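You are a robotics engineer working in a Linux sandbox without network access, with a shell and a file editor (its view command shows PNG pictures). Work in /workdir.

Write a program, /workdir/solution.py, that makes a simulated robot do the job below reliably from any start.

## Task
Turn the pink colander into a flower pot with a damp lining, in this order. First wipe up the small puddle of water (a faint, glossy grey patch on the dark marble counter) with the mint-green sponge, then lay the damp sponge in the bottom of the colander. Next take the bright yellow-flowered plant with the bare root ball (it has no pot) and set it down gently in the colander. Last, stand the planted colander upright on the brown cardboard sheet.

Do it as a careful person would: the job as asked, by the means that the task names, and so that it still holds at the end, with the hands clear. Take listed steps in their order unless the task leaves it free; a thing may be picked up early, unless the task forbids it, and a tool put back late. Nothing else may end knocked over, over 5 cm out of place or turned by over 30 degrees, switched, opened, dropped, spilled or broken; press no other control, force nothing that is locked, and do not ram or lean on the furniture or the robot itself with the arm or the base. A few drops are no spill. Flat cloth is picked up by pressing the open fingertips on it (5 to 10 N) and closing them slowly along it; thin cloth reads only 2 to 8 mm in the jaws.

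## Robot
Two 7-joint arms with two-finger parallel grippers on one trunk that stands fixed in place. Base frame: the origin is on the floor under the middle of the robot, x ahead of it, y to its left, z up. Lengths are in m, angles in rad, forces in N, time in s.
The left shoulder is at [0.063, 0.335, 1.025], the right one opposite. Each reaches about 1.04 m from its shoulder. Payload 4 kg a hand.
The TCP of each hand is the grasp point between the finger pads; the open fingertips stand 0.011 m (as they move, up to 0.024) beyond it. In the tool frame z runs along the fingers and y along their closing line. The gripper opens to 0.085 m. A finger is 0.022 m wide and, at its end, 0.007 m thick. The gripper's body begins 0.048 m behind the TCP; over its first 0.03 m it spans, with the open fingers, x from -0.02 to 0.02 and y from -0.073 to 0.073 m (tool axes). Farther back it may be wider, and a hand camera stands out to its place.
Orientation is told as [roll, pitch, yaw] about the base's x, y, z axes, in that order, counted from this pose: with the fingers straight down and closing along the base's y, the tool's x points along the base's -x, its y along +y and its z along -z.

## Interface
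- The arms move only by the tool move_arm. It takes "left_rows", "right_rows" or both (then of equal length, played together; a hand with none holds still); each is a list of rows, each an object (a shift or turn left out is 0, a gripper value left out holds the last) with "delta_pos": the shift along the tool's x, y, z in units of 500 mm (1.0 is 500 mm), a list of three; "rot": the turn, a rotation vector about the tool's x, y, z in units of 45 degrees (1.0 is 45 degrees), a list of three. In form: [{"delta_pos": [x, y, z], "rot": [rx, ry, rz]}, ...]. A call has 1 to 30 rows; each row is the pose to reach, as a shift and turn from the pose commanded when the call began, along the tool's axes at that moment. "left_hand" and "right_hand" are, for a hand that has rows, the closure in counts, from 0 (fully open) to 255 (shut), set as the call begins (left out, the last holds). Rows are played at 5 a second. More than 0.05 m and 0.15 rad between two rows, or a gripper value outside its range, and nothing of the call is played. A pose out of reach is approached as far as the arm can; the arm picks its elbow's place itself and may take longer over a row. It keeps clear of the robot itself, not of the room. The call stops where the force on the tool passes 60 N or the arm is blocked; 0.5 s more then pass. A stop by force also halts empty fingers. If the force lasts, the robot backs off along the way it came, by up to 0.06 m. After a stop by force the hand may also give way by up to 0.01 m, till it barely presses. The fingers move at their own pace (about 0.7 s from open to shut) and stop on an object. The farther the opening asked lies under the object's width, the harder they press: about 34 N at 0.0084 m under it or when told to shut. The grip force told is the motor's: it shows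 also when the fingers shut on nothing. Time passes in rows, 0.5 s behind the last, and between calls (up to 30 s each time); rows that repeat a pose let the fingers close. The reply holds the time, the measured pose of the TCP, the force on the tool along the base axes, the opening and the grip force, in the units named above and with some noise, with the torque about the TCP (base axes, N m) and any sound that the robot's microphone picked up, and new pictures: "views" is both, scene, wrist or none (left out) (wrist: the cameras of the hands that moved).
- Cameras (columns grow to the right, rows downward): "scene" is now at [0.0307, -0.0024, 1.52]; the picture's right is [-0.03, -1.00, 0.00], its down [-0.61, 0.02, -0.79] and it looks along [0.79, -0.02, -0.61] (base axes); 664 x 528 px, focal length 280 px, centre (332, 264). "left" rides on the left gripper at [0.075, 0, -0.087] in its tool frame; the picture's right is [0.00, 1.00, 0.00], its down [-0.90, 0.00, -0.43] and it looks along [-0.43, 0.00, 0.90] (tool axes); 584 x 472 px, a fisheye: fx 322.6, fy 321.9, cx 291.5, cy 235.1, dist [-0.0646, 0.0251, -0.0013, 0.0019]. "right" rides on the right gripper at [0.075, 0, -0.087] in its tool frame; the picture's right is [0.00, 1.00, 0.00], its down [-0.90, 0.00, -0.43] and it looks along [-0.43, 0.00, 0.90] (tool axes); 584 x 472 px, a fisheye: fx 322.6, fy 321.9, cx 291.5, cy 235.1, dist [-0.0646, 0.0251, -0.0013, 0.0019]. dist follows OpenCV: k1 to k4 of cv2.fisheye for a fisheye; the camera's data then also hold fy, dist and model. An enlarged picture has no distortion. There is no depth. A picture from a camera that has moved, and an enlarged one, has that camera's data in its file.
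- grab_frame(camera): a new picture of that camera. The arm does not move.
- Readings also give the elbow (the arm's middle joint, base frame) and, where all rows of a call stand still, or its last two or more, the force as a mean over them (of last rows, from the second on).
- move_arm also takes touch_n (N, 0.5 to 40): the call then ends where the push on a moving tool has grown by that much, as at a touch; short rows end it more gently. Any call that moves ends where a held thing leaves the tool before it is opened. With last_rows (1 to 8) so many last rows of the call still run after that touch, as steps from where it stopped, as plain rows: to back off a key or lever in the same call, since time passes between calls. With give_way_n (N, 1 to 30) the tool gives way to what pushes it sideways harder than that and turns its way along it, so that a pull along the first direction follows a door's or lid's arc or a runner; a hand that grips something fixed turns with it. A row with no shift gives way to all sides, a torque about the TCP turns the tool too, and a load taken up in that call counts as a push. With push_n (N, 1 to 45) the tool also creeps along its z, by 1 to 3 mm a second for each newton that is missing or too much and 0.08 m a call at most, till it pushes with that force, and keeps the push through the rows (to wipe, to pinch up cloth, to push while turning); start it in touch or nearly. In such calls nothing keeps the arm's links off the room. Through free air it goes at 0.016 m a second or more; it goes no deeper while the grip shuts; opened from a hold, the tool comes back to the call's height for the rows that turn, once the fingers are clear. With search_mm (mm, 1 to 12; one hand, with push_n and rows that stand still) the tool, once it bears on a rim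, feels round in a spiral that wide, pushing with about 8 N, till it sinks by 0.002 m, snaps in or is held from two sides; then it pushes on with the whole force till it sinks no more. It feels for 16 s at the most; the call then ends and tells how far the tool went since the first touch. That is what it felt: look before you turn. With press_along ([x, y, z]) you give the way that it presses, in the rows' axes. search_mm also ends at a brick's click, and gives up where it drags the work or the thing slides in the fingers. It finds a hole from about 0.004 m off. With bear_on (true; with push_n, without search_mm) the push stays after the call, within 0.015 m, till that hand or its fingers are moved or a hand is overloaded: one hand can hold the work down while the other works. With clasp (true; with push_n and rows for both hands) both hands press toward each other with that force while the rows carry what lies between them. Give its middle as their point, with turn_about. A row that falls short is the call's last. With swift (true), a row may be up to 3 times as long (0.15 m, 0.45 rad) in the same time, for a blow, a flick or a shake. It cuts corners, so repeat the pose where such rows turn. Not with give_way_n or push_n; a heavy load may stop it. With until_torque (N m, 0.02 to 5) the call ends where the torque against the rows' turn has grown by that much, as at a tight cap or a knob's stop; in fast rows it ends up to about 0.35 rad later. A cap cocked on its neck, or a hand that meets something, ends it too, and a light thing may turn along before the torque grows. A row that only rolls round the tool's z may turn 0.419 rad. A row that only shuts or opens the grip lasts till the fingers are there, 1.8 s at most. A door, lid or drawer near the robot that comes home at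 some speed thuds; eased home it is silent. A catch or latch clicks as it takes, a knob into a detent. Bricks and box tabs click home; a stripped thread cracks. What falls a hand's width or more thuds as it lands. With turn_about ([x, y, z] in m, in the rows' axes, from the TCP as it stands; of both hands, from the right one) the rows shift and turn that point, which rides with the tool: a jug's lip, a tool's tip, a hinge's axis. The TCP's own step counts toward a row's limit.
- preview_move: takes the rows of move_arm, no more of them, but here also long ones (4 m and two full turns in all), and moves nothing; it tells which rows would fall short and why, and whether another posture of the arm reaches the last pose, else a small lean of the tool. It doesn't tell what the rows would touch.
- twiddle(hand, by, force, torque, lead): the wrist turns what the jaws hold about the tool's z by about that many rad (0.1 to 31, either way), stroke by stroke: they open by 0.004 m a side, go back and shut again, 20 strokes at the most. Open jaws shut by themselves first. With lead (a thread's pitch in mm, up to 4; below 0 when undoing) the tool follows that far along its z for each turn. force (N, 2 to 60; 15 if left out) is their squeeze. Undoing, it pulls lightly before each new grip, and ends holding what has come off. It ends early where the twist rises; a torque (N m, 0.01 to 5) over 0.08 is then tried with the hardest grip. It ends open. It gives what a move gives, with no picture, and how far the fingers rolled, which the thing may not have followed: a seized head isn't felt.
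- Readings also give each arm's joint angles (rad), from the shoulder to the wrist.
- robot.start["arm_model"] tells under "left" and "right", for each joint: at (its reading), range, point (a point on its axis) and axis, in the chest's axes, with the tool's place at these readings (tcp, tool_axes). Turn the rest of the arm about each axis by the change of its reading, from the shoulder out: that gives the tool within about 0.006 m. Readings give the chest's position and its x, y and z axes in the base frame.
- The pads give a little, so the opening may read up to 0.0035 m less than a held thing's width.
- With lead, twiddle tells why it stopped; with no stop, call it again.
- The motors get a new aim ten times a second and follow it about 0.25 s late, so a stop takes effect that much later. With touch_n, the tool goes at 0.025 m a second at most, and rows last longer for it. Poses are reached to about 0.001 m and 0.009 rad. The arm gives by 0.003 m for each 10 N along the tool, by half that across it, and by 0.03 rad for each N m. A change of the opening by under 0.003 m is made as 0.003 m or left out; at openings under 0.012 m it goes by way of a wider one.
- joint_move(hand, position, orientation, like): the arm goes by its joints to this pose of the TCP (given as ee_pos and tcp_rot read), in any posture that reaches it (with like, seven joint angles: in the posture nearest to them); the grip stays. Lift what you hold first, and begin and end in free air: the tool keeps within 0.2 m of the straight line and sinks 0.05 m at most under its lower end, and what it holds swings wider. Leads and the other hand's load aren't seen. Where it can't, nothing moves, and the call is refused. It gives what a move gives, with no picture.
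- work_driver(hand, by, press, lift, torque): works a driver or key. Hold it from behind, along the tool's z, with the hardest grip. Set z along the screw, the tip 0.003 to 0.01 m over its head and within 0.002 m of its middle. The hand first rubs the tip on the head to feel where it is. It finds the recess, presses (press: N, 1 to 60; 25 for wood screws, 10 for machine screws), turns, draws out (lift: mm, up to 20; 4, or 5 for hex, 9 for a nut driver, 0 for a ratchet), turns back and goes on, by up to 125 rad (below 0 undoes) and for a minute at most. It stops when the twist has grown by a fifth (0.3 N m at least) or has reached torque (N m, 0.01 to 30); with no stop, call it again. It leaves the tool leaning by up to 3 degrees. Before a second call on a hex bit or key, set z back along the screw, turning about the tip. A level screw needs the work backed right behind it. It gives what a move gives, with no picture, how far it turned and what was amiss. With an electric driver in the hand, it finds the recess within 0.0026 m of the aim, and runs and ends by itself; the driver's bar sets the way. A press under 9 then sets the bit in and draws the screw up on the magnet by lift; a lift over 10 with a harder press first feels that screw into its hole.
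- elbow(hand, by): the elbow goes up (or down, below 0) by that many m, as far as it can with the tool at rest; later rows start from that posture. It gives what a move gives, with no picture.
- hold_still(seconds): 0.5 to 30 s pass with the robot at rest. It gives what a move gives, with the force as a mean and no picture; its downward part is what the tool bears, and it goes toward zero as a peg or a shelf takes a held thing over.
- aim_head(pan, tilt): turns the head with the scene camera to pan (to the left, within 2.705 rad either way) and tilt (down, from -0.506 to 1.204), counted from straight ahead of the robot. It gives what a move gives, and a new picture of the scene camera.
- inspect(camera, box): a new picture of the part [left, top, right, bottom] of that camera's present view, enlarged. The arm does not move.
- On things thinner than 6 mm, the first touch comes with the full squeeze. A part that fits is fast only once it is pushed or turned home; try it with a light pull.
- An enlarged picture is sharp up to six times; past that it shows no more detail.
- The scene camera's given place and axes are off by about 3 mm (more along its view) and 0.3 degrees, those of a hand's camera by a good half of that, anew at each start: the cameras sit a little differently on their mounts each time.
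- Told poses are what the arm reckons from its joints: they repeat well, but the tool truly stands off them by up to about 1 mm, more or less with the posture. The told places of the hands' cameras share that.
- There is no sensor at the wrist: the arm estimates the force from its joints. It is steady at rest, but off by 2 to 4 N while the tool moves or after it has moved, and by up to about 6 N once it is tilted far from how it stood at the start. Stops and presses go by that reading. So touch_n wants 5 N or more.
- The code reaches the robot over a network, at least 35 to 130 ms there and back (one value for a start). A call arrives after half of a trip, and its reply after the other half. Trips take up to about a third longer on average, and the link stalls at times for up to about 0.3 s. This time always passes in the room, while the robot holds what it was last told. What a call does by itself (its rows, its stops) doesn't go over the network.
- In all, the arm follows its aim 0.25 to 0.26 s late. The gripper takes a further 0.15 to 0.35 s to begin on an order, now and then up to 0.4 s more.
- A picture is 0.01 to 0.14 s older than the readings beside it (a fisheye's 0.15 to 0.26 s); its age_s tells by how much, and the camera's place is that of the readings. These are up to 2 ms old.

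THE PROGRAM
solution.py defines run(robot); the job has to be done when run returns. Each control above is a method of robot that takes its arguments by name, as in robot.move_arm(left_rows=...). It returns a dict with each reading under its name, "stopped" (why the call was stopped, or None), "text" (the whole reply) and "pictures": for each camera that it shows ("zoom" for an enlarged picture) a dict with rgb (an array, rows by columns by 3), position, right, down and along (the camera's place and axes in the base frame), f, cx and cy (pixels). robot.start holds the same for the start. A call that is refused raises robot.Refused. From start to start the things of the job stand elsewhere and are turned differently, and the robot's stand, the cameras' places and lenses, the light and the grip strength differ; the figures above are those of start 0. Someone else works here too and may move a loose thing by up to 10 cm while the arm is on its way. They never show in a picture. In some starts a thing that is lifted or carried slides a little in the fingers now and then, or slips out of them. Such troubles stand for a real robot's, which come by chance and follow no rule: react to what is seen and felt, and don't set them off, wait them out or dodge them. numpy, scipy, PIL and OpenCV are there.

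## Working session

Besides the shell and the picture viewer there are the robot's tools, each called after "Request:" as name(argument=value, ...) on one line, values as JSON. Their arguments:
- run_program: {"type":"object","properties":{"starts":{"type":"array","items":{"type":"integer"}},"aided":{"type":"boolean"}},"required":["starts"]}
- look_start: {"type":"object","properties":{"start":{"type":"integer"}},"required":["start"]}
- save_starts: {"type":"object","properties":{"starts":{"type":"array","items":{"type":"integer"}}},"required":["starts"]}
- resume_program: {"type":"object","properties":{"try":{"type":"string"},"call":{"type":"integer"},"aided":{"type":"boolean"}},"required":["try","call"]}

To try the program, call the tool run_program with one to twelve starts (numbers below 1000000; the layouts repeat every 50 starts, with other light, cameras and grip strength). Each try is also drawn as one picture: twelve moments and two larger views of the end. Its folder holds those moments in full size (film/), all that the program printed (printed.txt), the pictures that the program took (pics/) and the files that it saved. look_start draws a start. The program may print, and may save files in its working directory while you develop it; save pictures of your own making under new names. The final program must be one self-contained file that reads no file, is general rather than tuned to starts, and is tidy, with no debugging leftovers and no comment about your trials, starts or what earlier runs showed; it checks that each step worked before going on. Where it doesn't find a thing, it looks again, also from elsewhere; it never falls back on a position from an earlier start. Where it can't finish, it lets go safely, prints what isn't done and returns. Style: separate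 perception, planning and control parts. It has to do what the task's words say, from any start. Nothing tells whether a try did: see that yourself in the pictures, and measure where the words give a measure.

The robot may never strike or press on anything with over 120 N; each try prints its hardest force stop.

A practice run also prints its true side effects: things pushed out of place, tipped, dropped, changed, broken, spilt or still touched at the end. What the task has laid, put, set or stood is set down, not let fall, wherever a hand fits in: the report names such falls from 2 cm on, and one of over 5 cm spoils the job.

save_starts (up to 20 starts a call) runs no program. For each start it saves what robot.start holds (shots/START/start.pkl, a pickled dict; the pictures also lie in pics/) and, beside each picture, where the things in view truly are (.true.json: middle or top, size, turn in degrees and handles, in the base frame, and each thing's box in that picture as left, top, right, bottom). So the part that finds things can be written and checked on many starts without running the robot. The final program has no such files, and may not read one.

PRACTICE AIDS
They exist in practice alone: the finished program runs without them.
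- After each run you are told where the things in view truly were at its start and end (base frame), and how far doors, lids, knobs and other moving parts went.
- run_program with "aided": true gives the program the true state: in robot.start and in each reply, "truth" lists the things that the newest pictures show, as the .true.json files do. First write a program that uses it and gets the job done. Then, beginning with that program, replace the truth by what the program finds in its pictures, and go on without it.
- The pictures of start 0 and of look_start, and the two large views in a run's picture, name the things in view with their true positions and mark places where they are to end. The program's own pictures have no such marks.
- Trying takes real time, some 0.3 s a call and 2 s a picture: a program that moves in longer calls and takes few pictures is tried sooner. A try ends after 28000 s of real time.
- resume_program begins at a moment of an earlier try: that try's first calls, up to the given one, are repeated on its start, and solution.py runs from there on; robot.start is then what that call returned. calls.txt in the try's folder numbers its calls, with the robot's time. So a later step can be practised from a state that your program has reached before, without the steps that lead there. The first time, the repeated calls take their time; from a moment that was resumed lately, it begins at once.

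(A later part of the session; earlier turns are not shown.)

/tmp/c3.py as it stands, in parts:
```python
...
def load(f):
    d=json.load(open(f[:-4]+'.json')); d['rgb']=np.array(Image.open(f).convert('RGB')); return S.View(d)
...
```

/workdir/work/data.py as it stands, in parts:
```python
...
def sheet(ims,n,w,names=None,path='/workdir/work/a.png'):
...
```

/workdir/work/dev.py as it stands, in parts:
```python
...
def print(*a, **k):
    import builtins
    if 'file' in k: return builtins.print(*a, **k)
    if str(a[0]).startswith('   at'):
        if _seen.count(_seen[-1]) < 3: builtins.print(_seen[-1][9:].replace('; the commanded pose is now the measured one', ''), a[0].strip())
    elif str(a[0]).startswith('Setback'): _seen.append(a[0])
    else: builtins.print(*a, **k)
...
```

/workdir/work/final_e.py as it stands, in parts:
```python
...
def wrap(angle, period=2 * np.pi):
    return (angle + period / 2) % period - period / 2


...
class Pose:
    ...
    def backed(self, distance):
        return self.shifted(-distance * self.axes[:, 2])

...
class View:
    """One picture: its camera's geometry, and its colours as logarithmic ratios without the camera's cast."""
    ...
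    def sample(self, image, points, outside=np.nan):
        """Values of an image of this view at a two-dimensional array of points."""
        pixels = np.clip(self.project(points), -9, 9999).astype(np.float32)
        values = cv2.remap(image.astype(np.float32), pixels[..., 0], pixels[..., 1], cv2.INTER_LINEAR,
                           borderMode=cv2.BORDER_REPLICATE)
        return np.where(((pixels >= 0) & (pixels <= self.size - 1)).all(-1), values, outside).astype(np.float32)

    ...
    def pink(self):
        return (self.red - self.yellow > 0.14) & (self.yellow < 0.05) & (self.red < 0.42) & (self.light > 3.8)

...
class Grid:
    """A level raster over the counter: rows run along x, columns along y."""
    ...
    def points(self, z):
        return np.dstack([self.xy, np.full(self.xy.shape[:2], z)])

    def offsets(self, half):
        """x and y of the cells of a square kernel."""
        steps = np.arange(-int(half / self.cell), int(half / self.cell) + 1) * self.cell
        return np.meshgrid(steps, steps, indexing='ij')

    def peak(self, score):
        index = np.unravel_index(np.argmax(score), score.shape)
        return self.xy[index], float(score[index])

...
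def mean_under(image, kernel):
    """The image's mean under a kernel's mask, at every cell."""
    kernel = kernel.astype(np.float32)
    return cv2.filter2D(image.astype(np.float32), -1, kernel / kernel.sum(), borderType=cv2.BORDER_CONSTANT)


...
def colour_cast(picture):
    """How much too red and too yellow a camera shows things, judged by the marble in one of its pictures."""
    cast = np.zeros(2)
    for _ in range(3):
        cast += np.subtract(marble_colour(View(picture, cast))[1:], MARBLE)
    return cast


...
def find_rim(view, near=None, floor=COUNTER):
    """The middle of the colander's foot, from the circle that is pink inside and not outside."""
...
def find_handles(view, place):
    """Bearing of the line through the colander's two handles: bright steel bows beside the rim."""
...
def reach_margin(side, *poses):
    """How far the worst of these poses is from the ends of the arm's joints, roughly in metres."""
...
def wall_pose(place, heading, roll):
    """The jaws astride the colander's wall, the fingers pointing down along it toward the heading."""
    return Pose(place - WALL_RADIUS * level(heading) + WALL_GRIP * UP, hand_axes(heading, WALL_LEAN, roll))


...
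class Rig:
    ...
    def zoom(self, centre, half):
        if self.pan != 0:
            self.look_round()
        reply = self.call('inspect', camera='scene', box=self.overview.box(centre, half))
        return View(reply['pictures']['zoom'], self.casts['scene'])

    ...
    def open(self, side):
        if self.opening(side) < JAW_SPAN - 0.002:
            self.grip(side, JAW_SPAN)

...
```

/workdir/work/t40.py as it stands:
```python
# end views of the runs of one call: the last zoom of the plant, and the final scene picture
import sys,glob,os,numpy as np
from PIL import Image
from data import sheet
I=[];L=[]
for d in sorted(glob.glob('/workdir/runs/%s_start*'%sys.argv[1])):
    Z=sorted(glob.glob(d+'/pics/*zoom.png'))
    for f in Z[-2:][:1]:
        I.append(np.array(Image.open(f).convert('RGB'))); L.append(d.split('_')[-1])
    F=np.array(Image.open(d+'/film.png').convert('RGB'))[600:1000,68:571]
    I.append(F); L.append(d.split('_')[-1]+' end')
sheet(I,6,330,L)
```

Request:
run_program(starts=[312,313,314,315,316,317,318,319,320,321,322,323])

```text
start 312: the program ran to its end; ended at 264 s after 130 calls; force stops 0; side effects: none; picture: runs/079_start312/film.png
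truly, at the start (base frame, m): mint sponge middle [0.45, -0.37, 0.922]; colander middle [0.428, 0.026, 0.976], turned 77.0 degrees; yellow kalanchoe middle [0.507, 0.42, 1.023], turned -108.0 degrees; spray card top [0.805, 0.102, 0.913], turned 91.0 degrees
truly, at the end (base frame, m): mint sponge middle [0.818, 0.104, 0.961]; colander middle [0.818, 0.106, 0.98], turned 75.0 degrees; yellow kalanchoe middle [0.833, 0.107, 1.084], turned -98.0 degrees; spray card top [0.805, 0.102, 0.913], turned 91.0 degrees; lid middle [0.41, -0.8, 1.087], turned 90.0 degrees; rain boot middle [0.18, -0.95, 1.096], turned -70.0 degrees; spray paint can middle [0.41, -0.8, 0.998], turned 90.0 degrees; cream kalanchoe middle [0.451, 0.698, 1.032], turned 90.0 degrees; nursery pot middle [0.464, 0.696, 0.958], turned 90.0 degrees; nursery pot middle [0.464, 0.585, 0.958], turned 90.0 degrees; nursery pot middle [0.464, 0.807, 0.958], turned 90.0 degrees; leopard print shoe middle [0.46, -0.66, 0.931], turned 65.0 degrees; flower box middle [0.525, 0.696, 0.979], turned 90.0 degrees
truly, parts that move: plant mister trigger turns from 0 (shut) to 20 (open) degrees: -0 at the start, -0 to -0 on the way, -0 at the end
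The job is done.

start 313: the program ran to its end; ended at 581 s after 274 calls; force stops 0; side effects: none; picture: runs/079_start313/film.png
truly, at the start (base frame, m): mint sponge middle [0.55, -0.32, 0.922]; colander middle [0.548, -0.013, 0.976], turned 23.0 degrees; yellow kalanchoe middle [0.536, 0.235, 1.023], turned -89.0 degrees; spray card top [0.907, 0.02, 0.913], turned 90.0 degrees
truly, at the end (base frame, m): mint sponge middle [0.887, 0.028, 0.961]; colander middle [0.887, 0.027, 0.98], turned 26.0 degrees; yellow kalanchoe middle [0.907, 0.028, 1.084], turned -76.0 degrees; spray card top [0.907, 0.02, 0.913], turned 90.0 degrees; rain boot middle [0.28, -0.9, 1.096], turned -70.0 degrees; lid middle [0.51, -0.75, 1.087], turned 90.0 degrees; spray paint can middle [0.51, -0.75, 0.998], turned 90.0 degrees
truly, parts that move: right wall cupboard door turns from 0 (shut) to 108 (open) degrees: 0 at the start, 0 to 0 on the way, 0 at the end; left wall cupboard door turns from 0 (shut) to 108 (open) degrees: 0 at the start, 0 to 0 on the way, 0 at the end
Setback: the plant has slid in the jaws.
Setback: the plant has slid in the jaws.
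Setback: the plant has slid in the jaws.
Setback: the plant has slid in the jaws.
The job is done.

start 314: the program ran to its end; ended at 339 s after 163 calls; force stops 0; side effects: none; picture: runs/079_start314/film.png
truly, at the start (base frame, m): mint sponge middle [0.5, -0.32, 0.922]; colander middle [0.487, -0.079, 0.976], turned 85.0 degrees; yellow kalanchoe middle [0.409, 0.479, 1.023], turned -165.0 degrees; spray card top [0.835, 0.145, 0.913], turned -76.0 degrees
truly, at the end (base frame, m): mint sponge middle [0.831, 0.14, 0.962]; colander middle [0.84, 0.148, 0.98], turned 81.0 degrees; yellow kalanchoe middle [0.85, 0.139, 1.084], turned 180.0 degrees; spray card top [0.835, 0.145, 0.913], turned -76.0 degrees; rain boot middle [0.23, -0.9, 1.096], turned -70.0 degrees; lid middle [0.46, -0.75, 1.087], turned 90.0 degrees; spray paint can middle [0.46, -0.75, 0.998], turned 90.0 degrees; cream kalanchoe middle [0.501, 0.748, 1.032], turned 90.0 degrees; nursery pot middle [0.514, 0.635, 0.958], turned 90.0 degrees; nursery pot middle [0.514, 0.746, 0.958], turned 90.0 degrees
truly, parts that move: plant mister trigger turns from 0 (shut) to 20 (open) degrees: -0 at the start, -0 to -0 on the way, -0 at the end
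Setback: the plant has slid in the jaws.
The job is done.

start 315: the program ran to its end; ended at 256 s after 131 calls; force stops 0; side effects: none; picture: runs/079_start315/film.png
truly, at the start (base frame, m): mint sponge middle [0.45, -0.37, 0.922]; colander middle [0.428, 0.021, 0.976], turned 77.0 degrees; yellow kalanchoe middle [0.43, 0.4, 1.023], turned -87.0 degrees; spray card top [0.765, 0.117, 0.913], turned -95.0 degrees
truly, at the end (base frame, m): mint sponge middle [0.761, 0.113, 0.961]; colander middle [0.764, 0.117, 0.98], turned 74.0 degrees; yellow kalanchoe middle [0.785, 0.121, 1.083], turned -82.0 degrees; spray card top [0.765, 0.117, 0.913], turned -95.0 degrees; lid middle [0.41, -0.8, 1.087], turned 90.0 degrees; rain boot middle [0.18, -0.95, 1.096], turned -70.0 degrees; spray paint can middle [0.41, -0.8, 0.998], turned 90.0 degrees; cream kalanchoe middle [0.451, 0.698, 1.032], turned 90.0 degrees; nursery pot middle [0.464, 0.696, 0.958], turned 90.0 degrees; nursery pot middle [0.464, 0.585, 0.958], turned 90.0 degrees; leopard print shoe middle [0.46, -0.66, 0.931], turned 65.0 degrees; flower box middle [0.525, 0.696, 0.979], turned 90.0 degrees
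truly, parts that move: plant mister trigger turns from 0 (shut) to 20 (open) degrees: -0 at the start, -0 to -0 on the way, -0 at the end; kitchen scale tare button slides from 0 (shut) to 2 (open) mm: -0 at the start, -0 to -0 on the way, -0 at the end
The job is done.

start 316: the program ran to its end; ended at 262 s after 129 calls; force stops 0; side effects: none; picture: runs/079_start316/film.png
truly, at the start (base frame, m): mint sponge middle [0.5, -0.37, 0.922]; colander middle [0.465, -0.056, 0.976], turned -105.0 degrees; yellow kalanchoe middle [0.422, 0.398, 1.023], turned 50.0 degrees; spray card top [0.831, 0.055, 0.913], turned -88.0 degrees
truly, at the end (base frame, m): mint sponge middle [0.838, 0.06, 0.96]; colander middle [0.839, 0.059, 0.98], turned -105.0 degrees; yellow kalanchoe middle [0.824, 0.07, 1.084], turned 52.0 degrees; spray card top [0.831, 0.055, 0.913], turned -88.0 degrees; lid middle [0.46, -0.8, 1.087], turned 90.0 degrees; rain boot middle [0.23, -0.95, 1.096], turned -70.0 degrees; spray paint can middle [0.46, -0.8, 0.998], turned 90.0 degrees; cream kalanchoe middle [0.501, 0.698, 1.032], turned 90.0 degrees; orange mini rose middle [0.503, 0.818, 1.043], turned 90.0 degrees; nursery pot middle [0.514, 0.696, 0.958], turned 90.0 degrees
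truly, parts that move: plant mister trigger turns from 0 (shut) to 20 (open) degrees: -0 at the start, -0 to -0 on the way, -0 at the end
The job is done.

start 317: the program ran to its end; ended at 340 s after 162 calls; force stops 0; side effects: none; picture: runs/079_start317/film.png
truly, at the start (base frame, m): mint sponge middle [0.5, -0.37, 0.922]; colander middle [0.508, -0.095, 0.976], turned 166.0 degrees; yellow kalanchoe middle [0.615, 0.206, 1.023], turned 153.0 degrees; spray card top [0.888, -0.088, 0.913], turned -93.0 degrees
truly, at the end (base frame, m): mint sponge middle [0.894, -0.089, 0.961]; colander middle [0.895, -0.088, 0.98], turned 133.0 degrees; yellow kalanchoe middle [0.888, -0.103, 1.083], turned 158.0 degrees; spray card top [0.888, -0.088, 0.913], turned -93.0 degrees; lid middle [0.46, -0.8, 1.087], turned 90.0 degrees; rain boot middle [0.23, -0.95, 1.096], turned -70.0 degrees; spray paint can middle [0.46, -0.8, 0.998], turned 90.0 degrees; cream kalanchoe middle [0.501, 0.698, 1.032], turned 90.0 degrees; orange mini rose middle [0.503, 0.818, 1.043], turned 90.0 degrees; nursery pot middle [0.514, 0.696, 0.958], turned 90.0 degrees
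truly, parts that move: right wall cupboard door turns from 0 (shut) to 108 (open) degrees: 0 at the start, 0 to 0 on the way, 0 at the end; left wall cupboard door turns from 0 (shut) to 108 (open) degrees: 0 at the start, 0 to 0 on the way, 0 at the end
Setback: the plant has slid in the jaws.
The job is done.

start 318: the program ran to its end; ended at 916 s after 432 calls; force stops 0; side effects: none; picture: runs/079_start318/film.png
truly, at the start (base frame, m): mint sponge middle [0.55, -0.42, 0.922]; colander middle [0.547, -0.077, 0.976], turned 151.0 degrees; yellow kalanchoe middle [0.636, 0.266, 1.023], turned 31.0 degrees; spray card top [0.921, -0.06, 0.913], turned 81.0 degrees
truly, at the end (base frame, m): mint sponge middle [0.899, -0.066, 0.961]; colander middle [0.902, -0.065, 0.98], turned 135.0 degrees; yellow kalanchoe middle [0.916, -0.053, 1.084], turned -40.0 degrees; spray card top [0.921, -0.06, 0.913], turned 81.0 degrees; rain boot middle [0.28, -1.0, 1.096], turned -70.0 degrees; lid middle [0.51, -0.85, 1.087], turned 90.0 degrees; spray paint can middle [0.51, -0.85, 0.998], turned 90.0 degrees; cream kalanchoe middle [0.551, 0.648, 1.032], turned 90.0 degrees
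truly, parts that move: left wall cupboard door turns from 0 (shut) to 108 (open) degrees: 0 at the start, 0 to 0 on the way, 0 at the end
Setback: no hand can get at the colander's wall.
Setback: the plant has slid in the jaws.
Setback: stopped in row 7 (right hand): the held thing left the tool; the commanded pose is now the measured one.
Setback: the plant has slid in the jaws.
The job is done.

start 319: the program ran to its end; ended at 266 s after 128 calls; force stops 0; side effects: none; picture: runs/079_start319/film.png
truly, at the start (base frame, m): mint sponge middle [0.45, -0.32, 0.922]; colander middle [0.431, -0.03, 0.976], turned -2.0 degrees; yellow kalanchoe middle [0.418, 0.349, 1.023], turned -18.0 degrees; spray card top [0.8, 0.093, 0.913], turned 4.0 degrees
truly, at the end (base frame, m): mint sponge middle [0.798, 0.101, 0.961]; colander middle [0.799, 0.101, 0.98], turned 30.0 degrees; yellow kalanchoe middle [0.797, 0.117, 1.084], turned 26.0 degrees; spray card top [0.8, 0.093, 0.913], turned 4.0 degrees; lid middle [0.41, -0.75, 1.087], turned 90.0 degrees; rain boot middle [0.18, -0.9, 1.096], turned -70.0 degrees; spray paint can middle [0.41, -0.75, 0.998], turned 90.0 degrees; cream kalanchoe middle [0.451, 0.748, 1.032], turned 90.0 degrees; nursery pot middle [0.464, 0.635, 0.958], turned 90.0 degrees; nursery pot middle [0.464, 0.746, 0.958], turned 90.0 degrees; leopard print shoe middle [0.46, -0.61, 0.931], turned 65.0 degrees; nursery pot middle [0.464, 0.857, 0.958], turned 90.0 degrees; flower box middle [0.525, 0.746, 0.979], turned 90.0 degrees
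truly, parts that move: left wall cupboard door turns from 0 (shut) to 108 (open) degrees: 0 at the start, 0 to 0 on the way, 0 at the end; plant mister trigger turns from 0 (shut) to 20 (open) degrees: -0 at the start, -0 to -0 on the way, -0 at the end
The job is done.

start 320: the program ran to its end; ended at 260 s after 126 calls; force stops 0; side effects: none; picture: runs/079_start320/film.png
truly, at the start (base frame, m): mint sponge middle [0.5, -0.32, 0.922]; colander middle [0.477, 0.022, 0.976], turned 170.0 degrees; yellow kalanchoe middle [0.61, 0.364, 1.023], turned -145.0 degrees; spray card top [0.876, 0.121, 0.913], turned -84.0 degrees
truly, at the end (base frame, m): mint sponge middle [0.881, 0.124, 0.961]; colander middle [0.88, 0.123, 0.98], turned -149.0 degrees; yellow kalanchoe middle [0.897, 0.126, 1.083], turned -78.0 degrees; spray card top [0.876, 0.121, 0.913], turned -84.0 degrees; rain boot middle [0.23, -0.9, 1.096], turned -70.0 degrees; lid middle [0.46, -0.75, 1.087], turned 90.0 degrees; spray paint can middle [0.46, -0.75, 0.998], turned 90.0 degrees; cream kalanchoe middle [0.501, 0.748, 1.032], turned 90.0 degrees; nursery pot middle [0.514, 0.635, 0.958], turned 90.0 degrees; nursery pot middle [0.514, 0.746, 0.958], turned 90.0 degrees
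truly, parts that move: kitchen scale tare button slides from 0 (shut) to 2 (open) mm: -0 at the start, -0 to -0 on the way, -0 at the end; left wall cupboard door turns from 0 (shut) to 108 (open) degrees: 0 at the start, 0 to 0 on the way, 0 at the end
The job is done.

start 321: the program ran to its end; ended at 270 s after 133 calls; force stops 0; side effects: none; picture: runs/079_start321/film.png
truly, at the start (base frame, m): mint sponge middle [0.5, -0.37, 0.922]; colander middle [0.476, 0.017, 0.976], turned 15.0 degrees; yellow kalanchoe middle [0.419, 0.415, 1.023], turned 110.0 degrees; spray card top [0.875, -0.003, 0.913], turned -82.0 degrees
truly, at the end (base frame, m): mint sponge middle [0.88, -0.006, 0.961]; colander middle [0.88, -0.006, 0.98], turned 67.0 degrees; yellow kalanchoe middle [0.867, -0.022, 1.083], turned 154.0 degrees; spray card top [0.875, -0.003, 0.913], turned -82.0 degrees; lid middle [0.46, -0.8, 1.087], turned 90.0 degrees; rain boot middle [0.23, -0.95, 1.096], turned -70.0 degrees; spray paint can middle [0.46, -0.8, 0.998], turned 90.0 degrees; cream kalanchoe middle [0.501, 0.698, 1.032], turned 90.0 degrees; orange mini rose middle [0.503, 0.818, 1.043], turned 90.0 degrees; nursery pot middle [0.514, 0.696, 0.958], turned 90.0 degrees
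The job is done.

start 322: the program ran to its end; ended at 262 s after 132 calls; force stops 0; side effects: none; picture: runs/079_start322/film.png
truly, at the start (base frame, m): mint sponge middle [0.45, -0.32, 0.922]; colander middle [0.412, 0.079, 0.976], turned 86.0 degrees; yellow kalanchoe middle [0.594, 0.371, 1.023], turned -55.0 degrees; spray card top [0.805, 0.046, 0.913], turned -83.0 degrees
truly, at the end (base frame, m): mint sponge middle [0.803, 0.047, 0.961]; colander middle [0.805, 0.047, 0.98], turned 86.0 degrees; yellow kalanchoe middle [0.815, 0.063, 1.085], turned -14.0 degrees; spray card top [0.805, 0.046, 0.913], turned -83.0 degrees; lid middle [0.41, -0.75, 1.087], turned 90.0 degrees; rain boot middle [0.18, -0.9, 1.096], turned -70.0 degrees; spray paint can middle [0.41, -0.75, 0.998], turned 90.0 degrees; cream kalanchoe middle [0.451, 0.748, 1.032], turned 90.0 degrees; nursery pot middle [0.464, 0.635, 0.958], turned 90.0 degrees; nursery pot middle [0.464, 0.746, 0.958], turned 90.0 degrees; leopard print shoe middle [0.46, -0.61, 0.931], turned 65.0 degrees; flower box middle [0.525, 0.746, 0.979], turned 90.0 degrees
truly, parts that move: kitchen scale tare button slides from 0 (shut) to 2 (open) mm: -0 at the start, -0 to -0 on the way, -0 at the end; plant mister trigger turns from 0 (shut) to 20 (open) degrees: -0 at the start, -0 to -0 on the way, -0 at the end
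The job is done.

start 323: the program ran to its end; ended at 274 s after 129 calls; force stops 0; side effects: none; picture: runs/079_start323/film.png
truly, at the start (base frame, m): mint sponge middle [0.45, -0.42, 0.922]; colander middle [0.454, -0.042, 0.976], turned 84.0 degrees; yellow kalanchoe middle [0.365, 0.316, 1.023], turned 111.0 degrees; spray card top [0.809, -0.031, 0.913], turned 88.0 degrees
truly, at the end (base frame, m): mint sponge middle [0.819, -0.026, 0.961]; colander middle [0.816, -0.027, 0.98], turned 85.0 degrees; yellow kalanchoe middle [0.799, -0.032, 1.082], turned 112.0 degrees; spray card top [0.809, -0.031, 0.913], turned 88.0 degrees; lid middle [0.41, -0.85, 1.087], turned 90.0 degrees; rain boot middle [0.18, -1.0, 1.096], turned -70.0 degrees; cream kalanchoe middle [0.451, 0.648, 1.032], turned 90.0 degrees; spray paint can middle [0.41, -0.85, 0.998], turned 90.0 degrees; orange mini rose middle [0.453, 0.768, 1.043], turned 90.0 degrees; nursery pot middle [0.464, 0.646, 0.958], turned 90.0 degrees; nursery pot middle [0.464, 0.757, 0.958], turned 90.0 degrees; leopard print shoe middle [0.46, -0.71, 0.931], turned 65.0 degrees; nursery pot middle [0.464, 0.535, 0.958], turned 90.0 degrees; flower box middle [0.525, 0.646, 0.979], turned 90.0 degrees
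The job is done.
```

```bash
cd /workdir/work && python t40.py 079 && cp a.png b.png && cat > t48.py <<'E'
# puddle before / after for the runs of one call
import sys,glob,os,json,numpy as np
from PIL import Image
from data import sheet
I=[];L=[]
for d in sum([sorted(glob.glob('/workdir/runs/%s_start*'%q)) for q in sys.argv[1].split(',')],[]):
    Z=[f for f in sorted(glob.glob(d+'/pics/*zoom.png')) if int(os.path.basename(f)[:3])<60]
    J=[json.load(open(f[:-4]+'.json')) for f in Z]
    k=[i for i in range(len(Z)) if int(os.path.basename(Z[i])[:3])>30][0]
    for f,t in ((Z[k-1],'before'),(Z[k],'after')):
        im=np.array(Image.open(f).convert('RGB')).astype(float); h,w,_=im.shape
        im=im[h//5:4*h//5,w//5:4*w//5]; I.append(np.clip(im*1.7,0,255)); L.append(d.split('_')[-1]+' '+t)
sheet(I,8,245,L)
E
python t48.py 079,078
```

```text
(no output)
```

View /workdir/work/b.png

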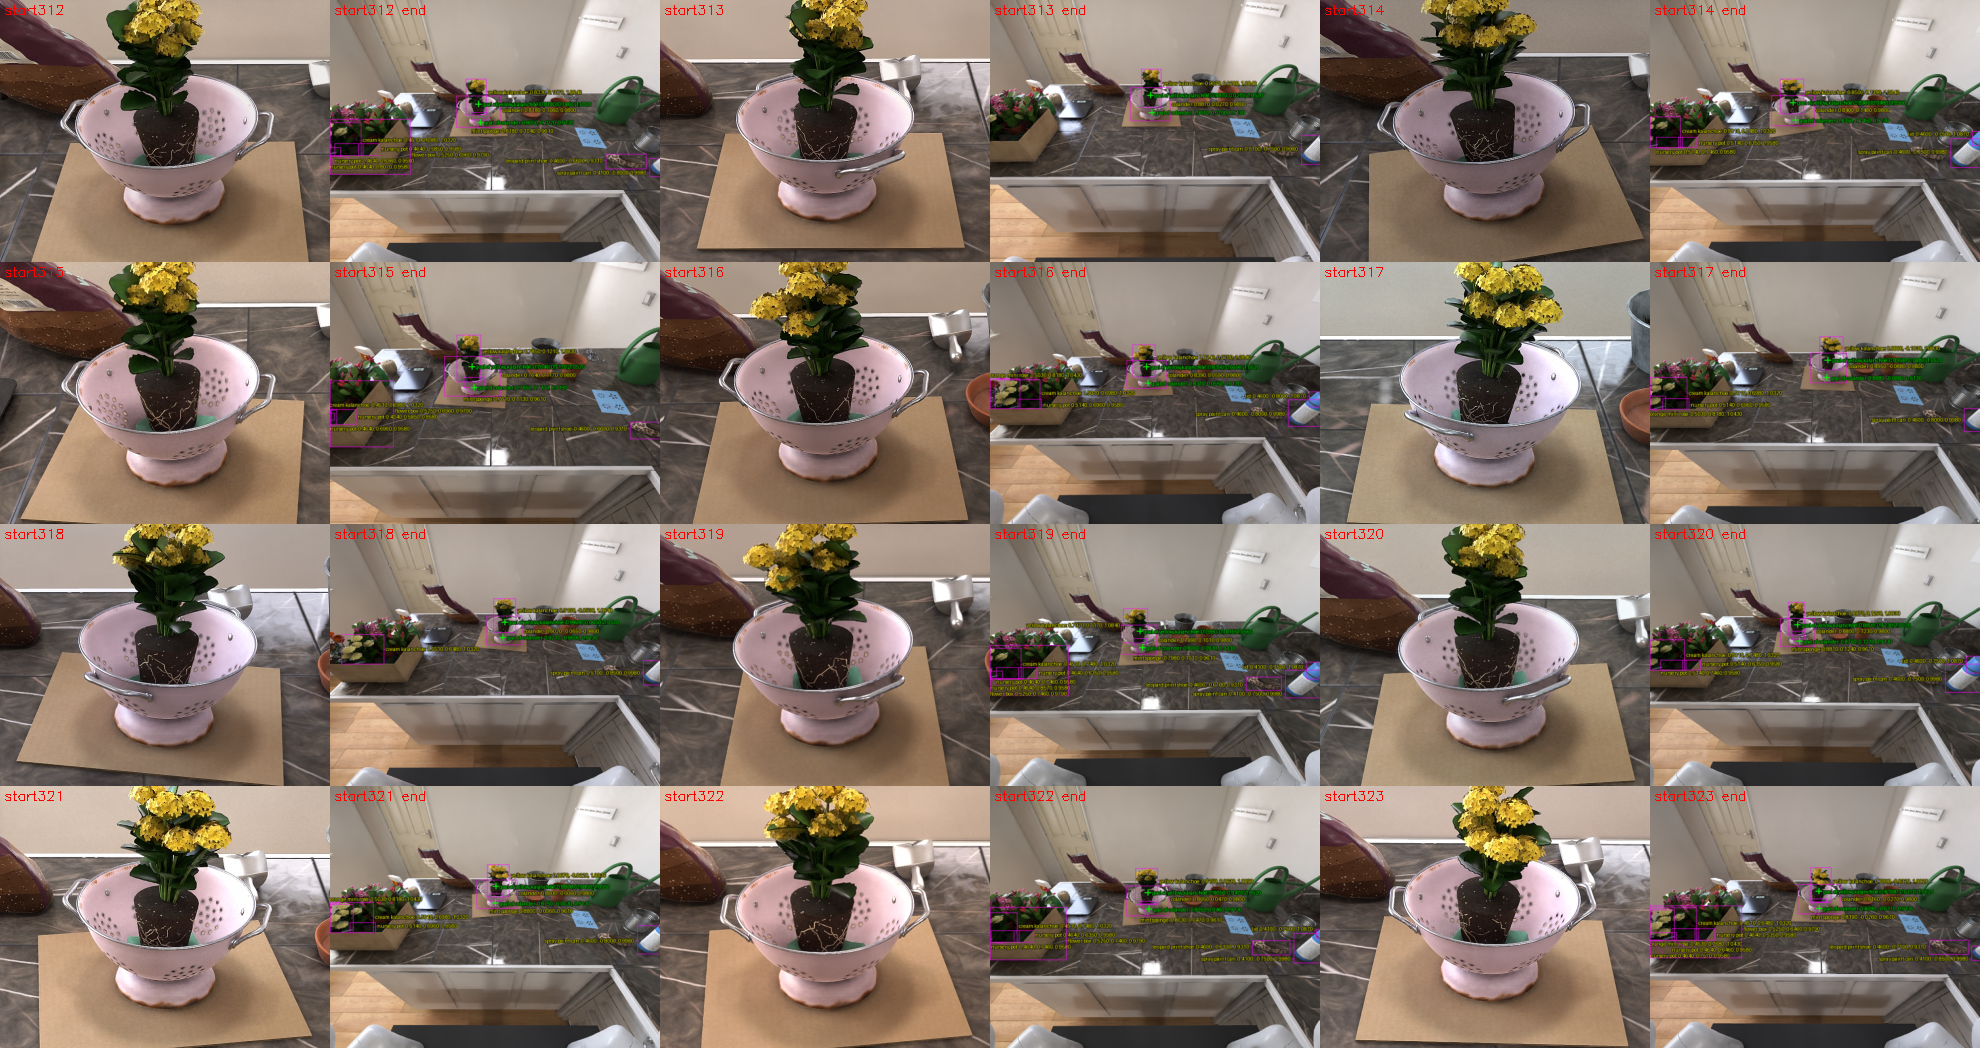

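View /workdir/work/a.png

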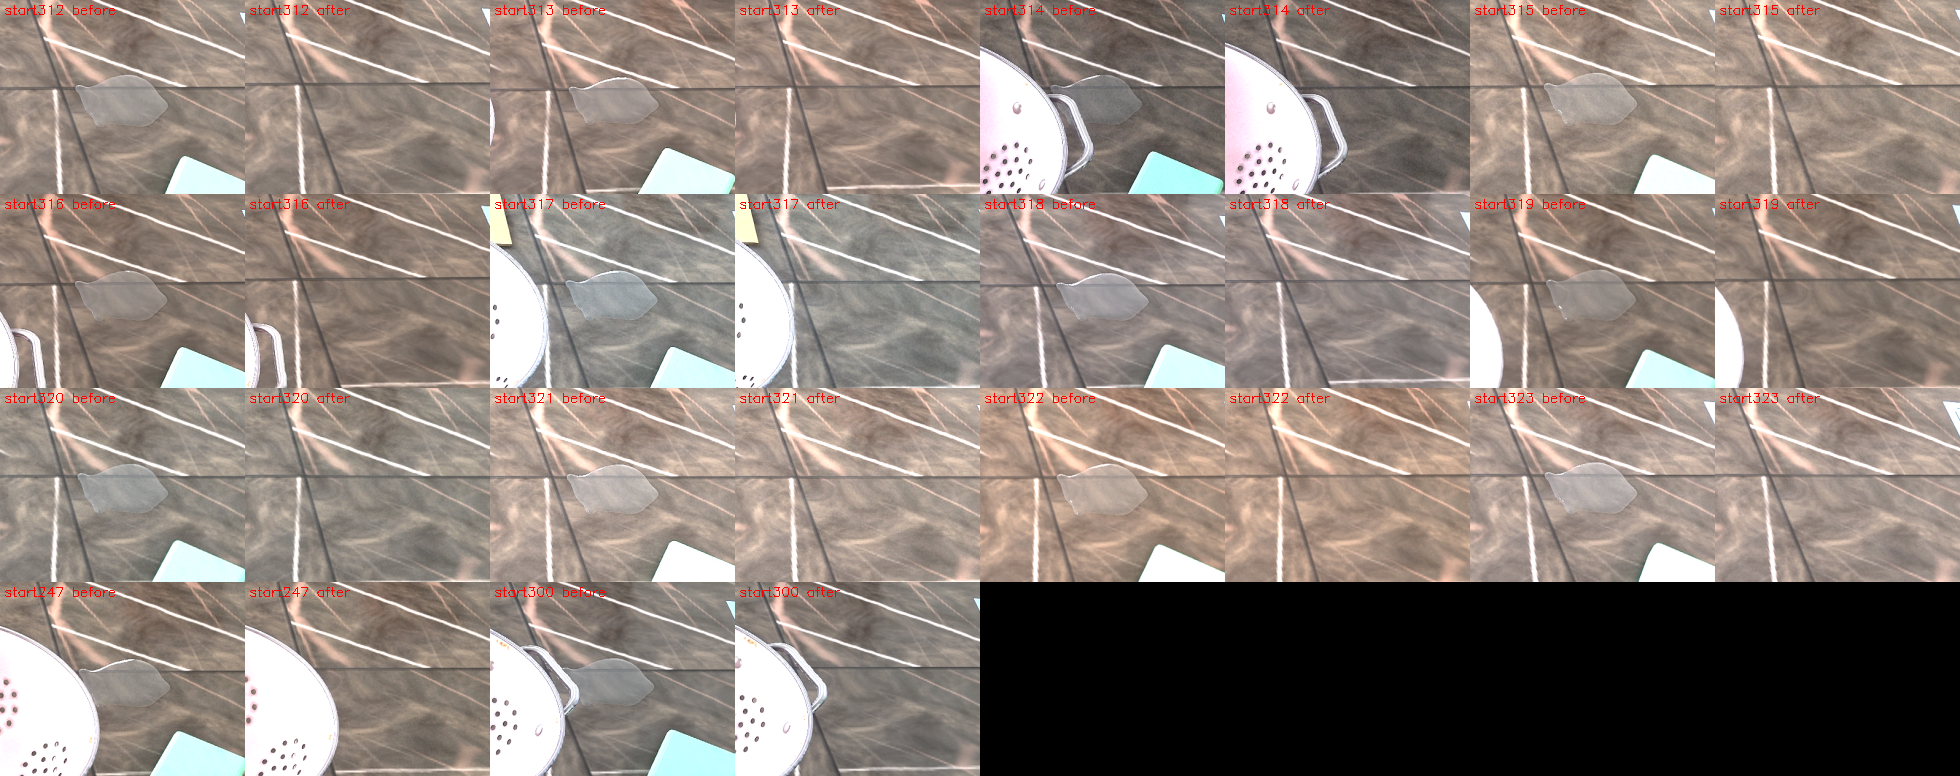

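```bash
cd /workdir/work && python - <<'E'
import glob,os,numpy as np
from PIL import Image
from data import sheet
for s,out in ((318,'a.png'),(313,'b.png')):
    F=[f for f in sorted(glob.glob('/workdir/runs/079_start%d/pics/*zoom.png'%s)) if int(os.path.basename(f)[:3])>60]
    print(len(F))
    sheet([np.array(Image.open(f).convert('RGB')) for f in F],8,245,[os.path.basename(f)[:-4] for f in F],'/workdir/work/'+out)
E
```

```text
26
15
```

View /workdir/work/a.png

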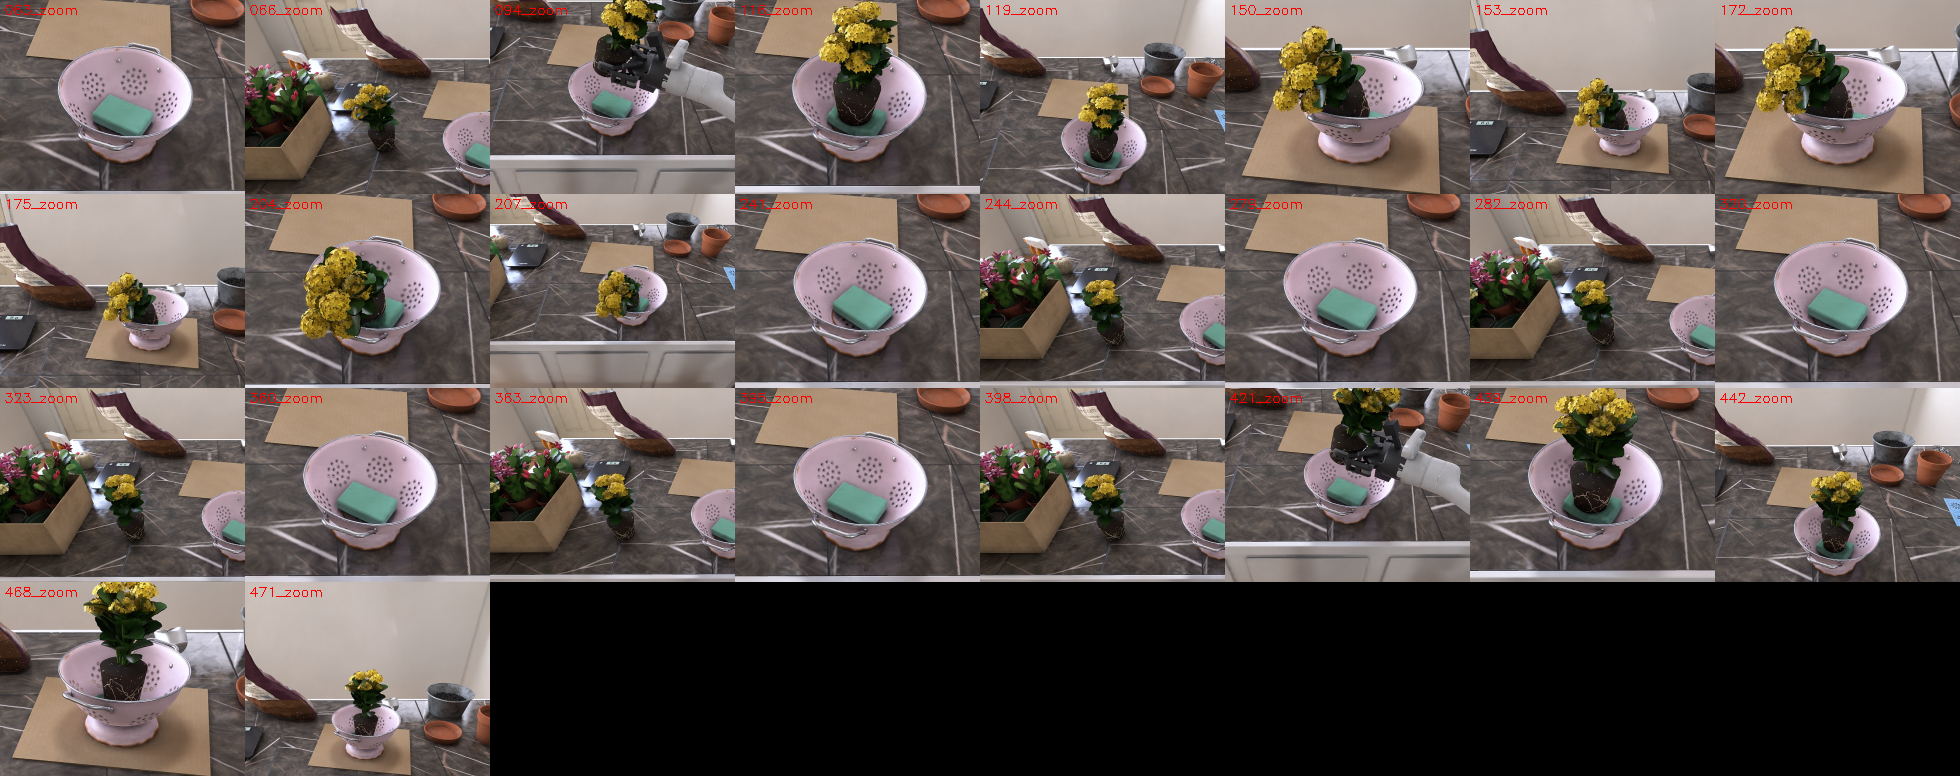

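View /workdir/work/b.png

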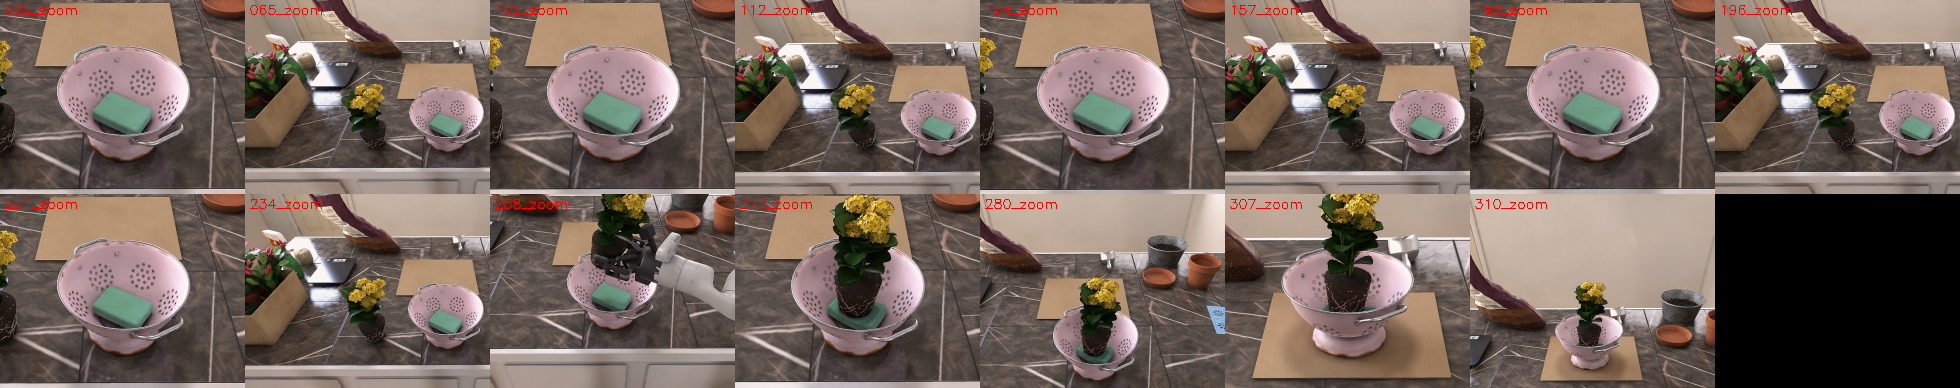

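```bash
cd /workdir/work && cat > t49.py <<'E'
import sys,glob,os; sys.path.insert(0,'/workdir')
import json, numpy as np, solution as S
from PIL import Image
def pic(f):
    d=json.load(open(f[:-4]+'.json')); d['rgb']=np.array(Image.open(f).convert('RGB')); return d
d='/workdir/runs/079_start318/pics/'
C=S.colour_cast(pic(d+'000_scene.png'))
for n in ('116','150','172','204'):
    v=S.View(pic(d+n+'_zoom.png'),C); fl=S.COUNTER+(0.003 if n in('150','172') else 0)
    p=S.find_rim(v,None,fl); p=S.find_rim(v,p,fl); y=S.find_handles(v,p)
    print(n,p.round(4),None if y is None else np.degrees(y))
    if n in ('150','172'):
        for side in S.SHOULDER:
            for roll in (np.pi/2,-np.pi/2):
                row=[]
                for h in np.arange(-60,61,6):
                    pose=S.wall_pose(p,np.radians(h),roll); m=S.reach_margin(side,pose,pose.backed(0.12))
                    if m>-0.03: row.append('%d:%.0fmm/%s'%(h,m*1e3,'-' if y is None else '%.0f'%abs(np.degrees(S.wrap(np.radians(h)-y,np.pi)))))
                print('  ',side,round(roll,1),*row)
E
python t49.py
```

```text
116 [ 0.5382 -0.0884  0.91  ] 152.0Traceback (most recent call last):
  File "/workdir/work/t49.py", line 10, in <module>
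    p=S.find_rim(v,None,fl); p=S.find_rim(v,p,fl); y=S.find_handles(v,p)
                                                     ~~~~~~~~~~~~~~^^^^^
  File "/workdir/solution.py", line 356, in find_handles
    score = share(bar) + share(legs) - share(bar + [0.009, 0, 0]) - share(bar + [0.002, HANDLE_HALF + 0.012, 0])
            ~~~~~^^^^^
  File "/workdir/solution.py", line 352, in share
    return view.sample(steel, place + points @ turn('z', yaws[:, None]).transpose(0, 2, 1), 0).mean(1)
                              ~~~~~~^~~~~~~~~~~~~~~~~~~~~~~~~~~~~~~~~~~~~~~~~~~~~~~~~~~~~~
TypeError: unsupported operand type(s) for +: 'NoneType' and 'float'
```

```bash
cd /workdir/work && python - <<'E'
s=open('t49.py').read()
s=s.replace("p=S.find_rim(v,None,fl); p=S.find_rim(v,p,fl); y=S.find_handles(v,p)","""sc=[f for f in sorted(glob.glob(d+'*scene.png')) if os.path.basename(f)[:3]<n][-1]
    r=S.find_rim(S.View(pic(sc),C),None,fl); p=S.find_rim(v,r,fl); print(sc[-13:],'rough',r,'zoom',p)
    p=r if p is None else p
    if p is None: continue
    y=S.find_handles(v,p)""")
open('t49.py','w').write(s)
E
python t49.py; ls ../runs/079_start318/pics | grep png | sed -n '/^13[0-9]/,/^21/p' | tr '\n' ' '
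```

```text
115_scene.png rough [ 0.53708521 -0.08848022  0.91      ] zoom [ 0.53818903 -0.0884389   0.91      ]
116 [ 0.5382 -0.0884  0.91  ] 152.0
149_scene.png rough [ 0.90169641 -0.05691528  0.913     ] zoom None
150 [ 0.9017 -0.0569  0.913 ] None
   left 1.6
   left -1.6
   right 1.6 -6:-26mm/- 0:-14mm/- 6:-5mm/- 12:0mm/- 18:2mm/- 24:0mm/- 30:-5mm/- 36:-14mm/- 42:-26mm/-
   right -1.6 -6:-26mm/- 0:-14mm/- 6:-5mm/- 12:0mm/- 18:2mm/- 24:0mm/- 30:-5mm/- 36:-14mm/- 42:-26mm/-
171_scene.png rough None zoom None
203_scene.png rough [ 0.54558584 -0.07971781  0.91      ] zoom [ 0.5461135  -0.08639644  0.91      ]
204 [ 0.5461 -0.0864  0.91  ] 163.0
130_right.png 149_scene.png 150_zoom.png 151_scene.png 152_scene.png 153_zoom.png 156_left.png 162_right.png 165_scene.png 166_scene.png 167_scene.png 169_left.png 171_scene.png 172_zoom.png 173_scene.png 174_scene.png 175_zoom.png 178_right.png 185_right.png 203_scene.png 204_zoom.png 205_scene.png 206_scene.png 207_zoom.png 210_right.png 
```

```bash
cd /workdir/work && cat > t50.py <<'E'
# rim scores: at the best place, and the best elsewhere
import sys,glob,os; sys.path.insert(0,'/workdir')
import json, numpy as np, solution as S, pickle
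from PIL import Image
from multiprocessing import Pool
def pic(f):
    d=json.load(open(f[:-4]+'.json')); d['rgb']=np.array(Image.open(f).convert('RGB')); return d
def one(d):
    C=S.colour_cast(pic(d+'/pics/000_scene.png')); out=[]; last=-9
    for f in sorted(glob.glob(d+'/pics/*scene.png'))[1:]:
        n=int(os.path.basename(f).split('_')[0])
        if n-last<6: continue
        last=n
        p=pic(f)
        if abs(p['along'][1])>0.1: continue
        v=S.View(p,C); grid=S.Grid(S.WORK_AREA,0.004); r=np.hypot(*grid.offsets(0.14))
        seen=v.sample(v.pink(),grid.points(S.COUNTER+S.RIM_HEIGHT),0)
        sc=S.mean_under(seen,(r>0.098)&(r<0.116))-S.mean_under(seen,(r>0.122)&(r<0.136))
        g,a=grid.peak(sc); sc[np.linalg.norm(grid.xy-g,axis=-1)<0.3]=0; g2,b=grid.peak(sc)
        out.append((round(a,2),round(b,2),g.round(2).tolist(),g2.round(2).tolist(),f[14:]))
    return out
if __name__=='__main__':
    D=[d for q in sys.argv[1].split(',') for d in sorted(glob.glob('/workdir/runs/%s_start*'%q)) if os.path.exists(d+'/pics/000_scene.png') and d[14:]!='073_start300']
    with Pool(2) as p: R=sum(p.map(one,D),[])
    print(len(R),np.percentile([r[0] for r in R],[0,1,5,25,50,100]))
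    for r in sorted(R)[:14]: print(*r)
    print('elsewhere')
    for r in sorted(R,key=lambda r:-r[1])[:4]: print(*r)
E
python t50.py 055,061,067,072,073,079
```

```text
568 [0.25   0.3867 0.45   0.53   0.7    0.97  ]
0.25 0.05 [0.92, -0.06] [0.97, 0.24] 079_start318/pics/165_scene.png
0.25 0.05 [0.92, -0.06] [0.97, 0.24] 079_start318/pics/171_scene.png
0.26 0.05 [0.92, -0.06] [0.97, 0.24] 079_start318/pics/149_scene.png
0.35 0.01 [0.87, 0.08] [0.9, 0.5] 055_start51/pics/474_scene.png
0.35 0.05 [0.86, -0.07] [0.96, 0.24] 055_start50/pics/175_scene.png
0.38 0.06 [0.54, -0.08] [0.96, 0.24] 079_start318/pics/203_scene.png
0.39 0.03 [0.86, 0.02] [1.02, 0.52] 055_start50/pics/201_scene.png
0.39 0.07 [0.86, 0.0] [0.95, 0.29] 079_start321/pics/151_scene.png
0.4 0.1 [0.89, -0.08] [0.94, 0.29] 079_start317/pics/183_scene.png
0.41 0.02 [0.9, 0.13] [0.6, 0.08] 055_start66/pics/239_scene.png
0.41 0.03 [0.82, 0.02] [0.98, 0.28] 067_start44/pics/146_scene.png
0.41 0.03 [0.91, 0.07] [0.61, 0.05] 067_start46/pics/263_scene.png
0.41 0.05 [0.88, 0.11] [0.69, 0.49] 072_start238/pics/149_scene.png
0.42 0.03 [0.86, 0.06] [1.0, 0.33] 079_start316/pics/149_scene.png
elsewhere
0.82 0.15 [0.43, -0.02] [0.95, 0.39] 079_start319/pics/007_scene.png
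0.85 0.15 [0.43, -0.02] [0.95, 0.39] 079_start319/pics/019_scene.png
0.95 0.15 [0.41, 0.08] [0.95, 0.38] 079_start322/pics/019_scene.png
0.96 0.15 [0.41, 0.08] [0.95, 0.38] 079_start322/pics/045_scene.png
```

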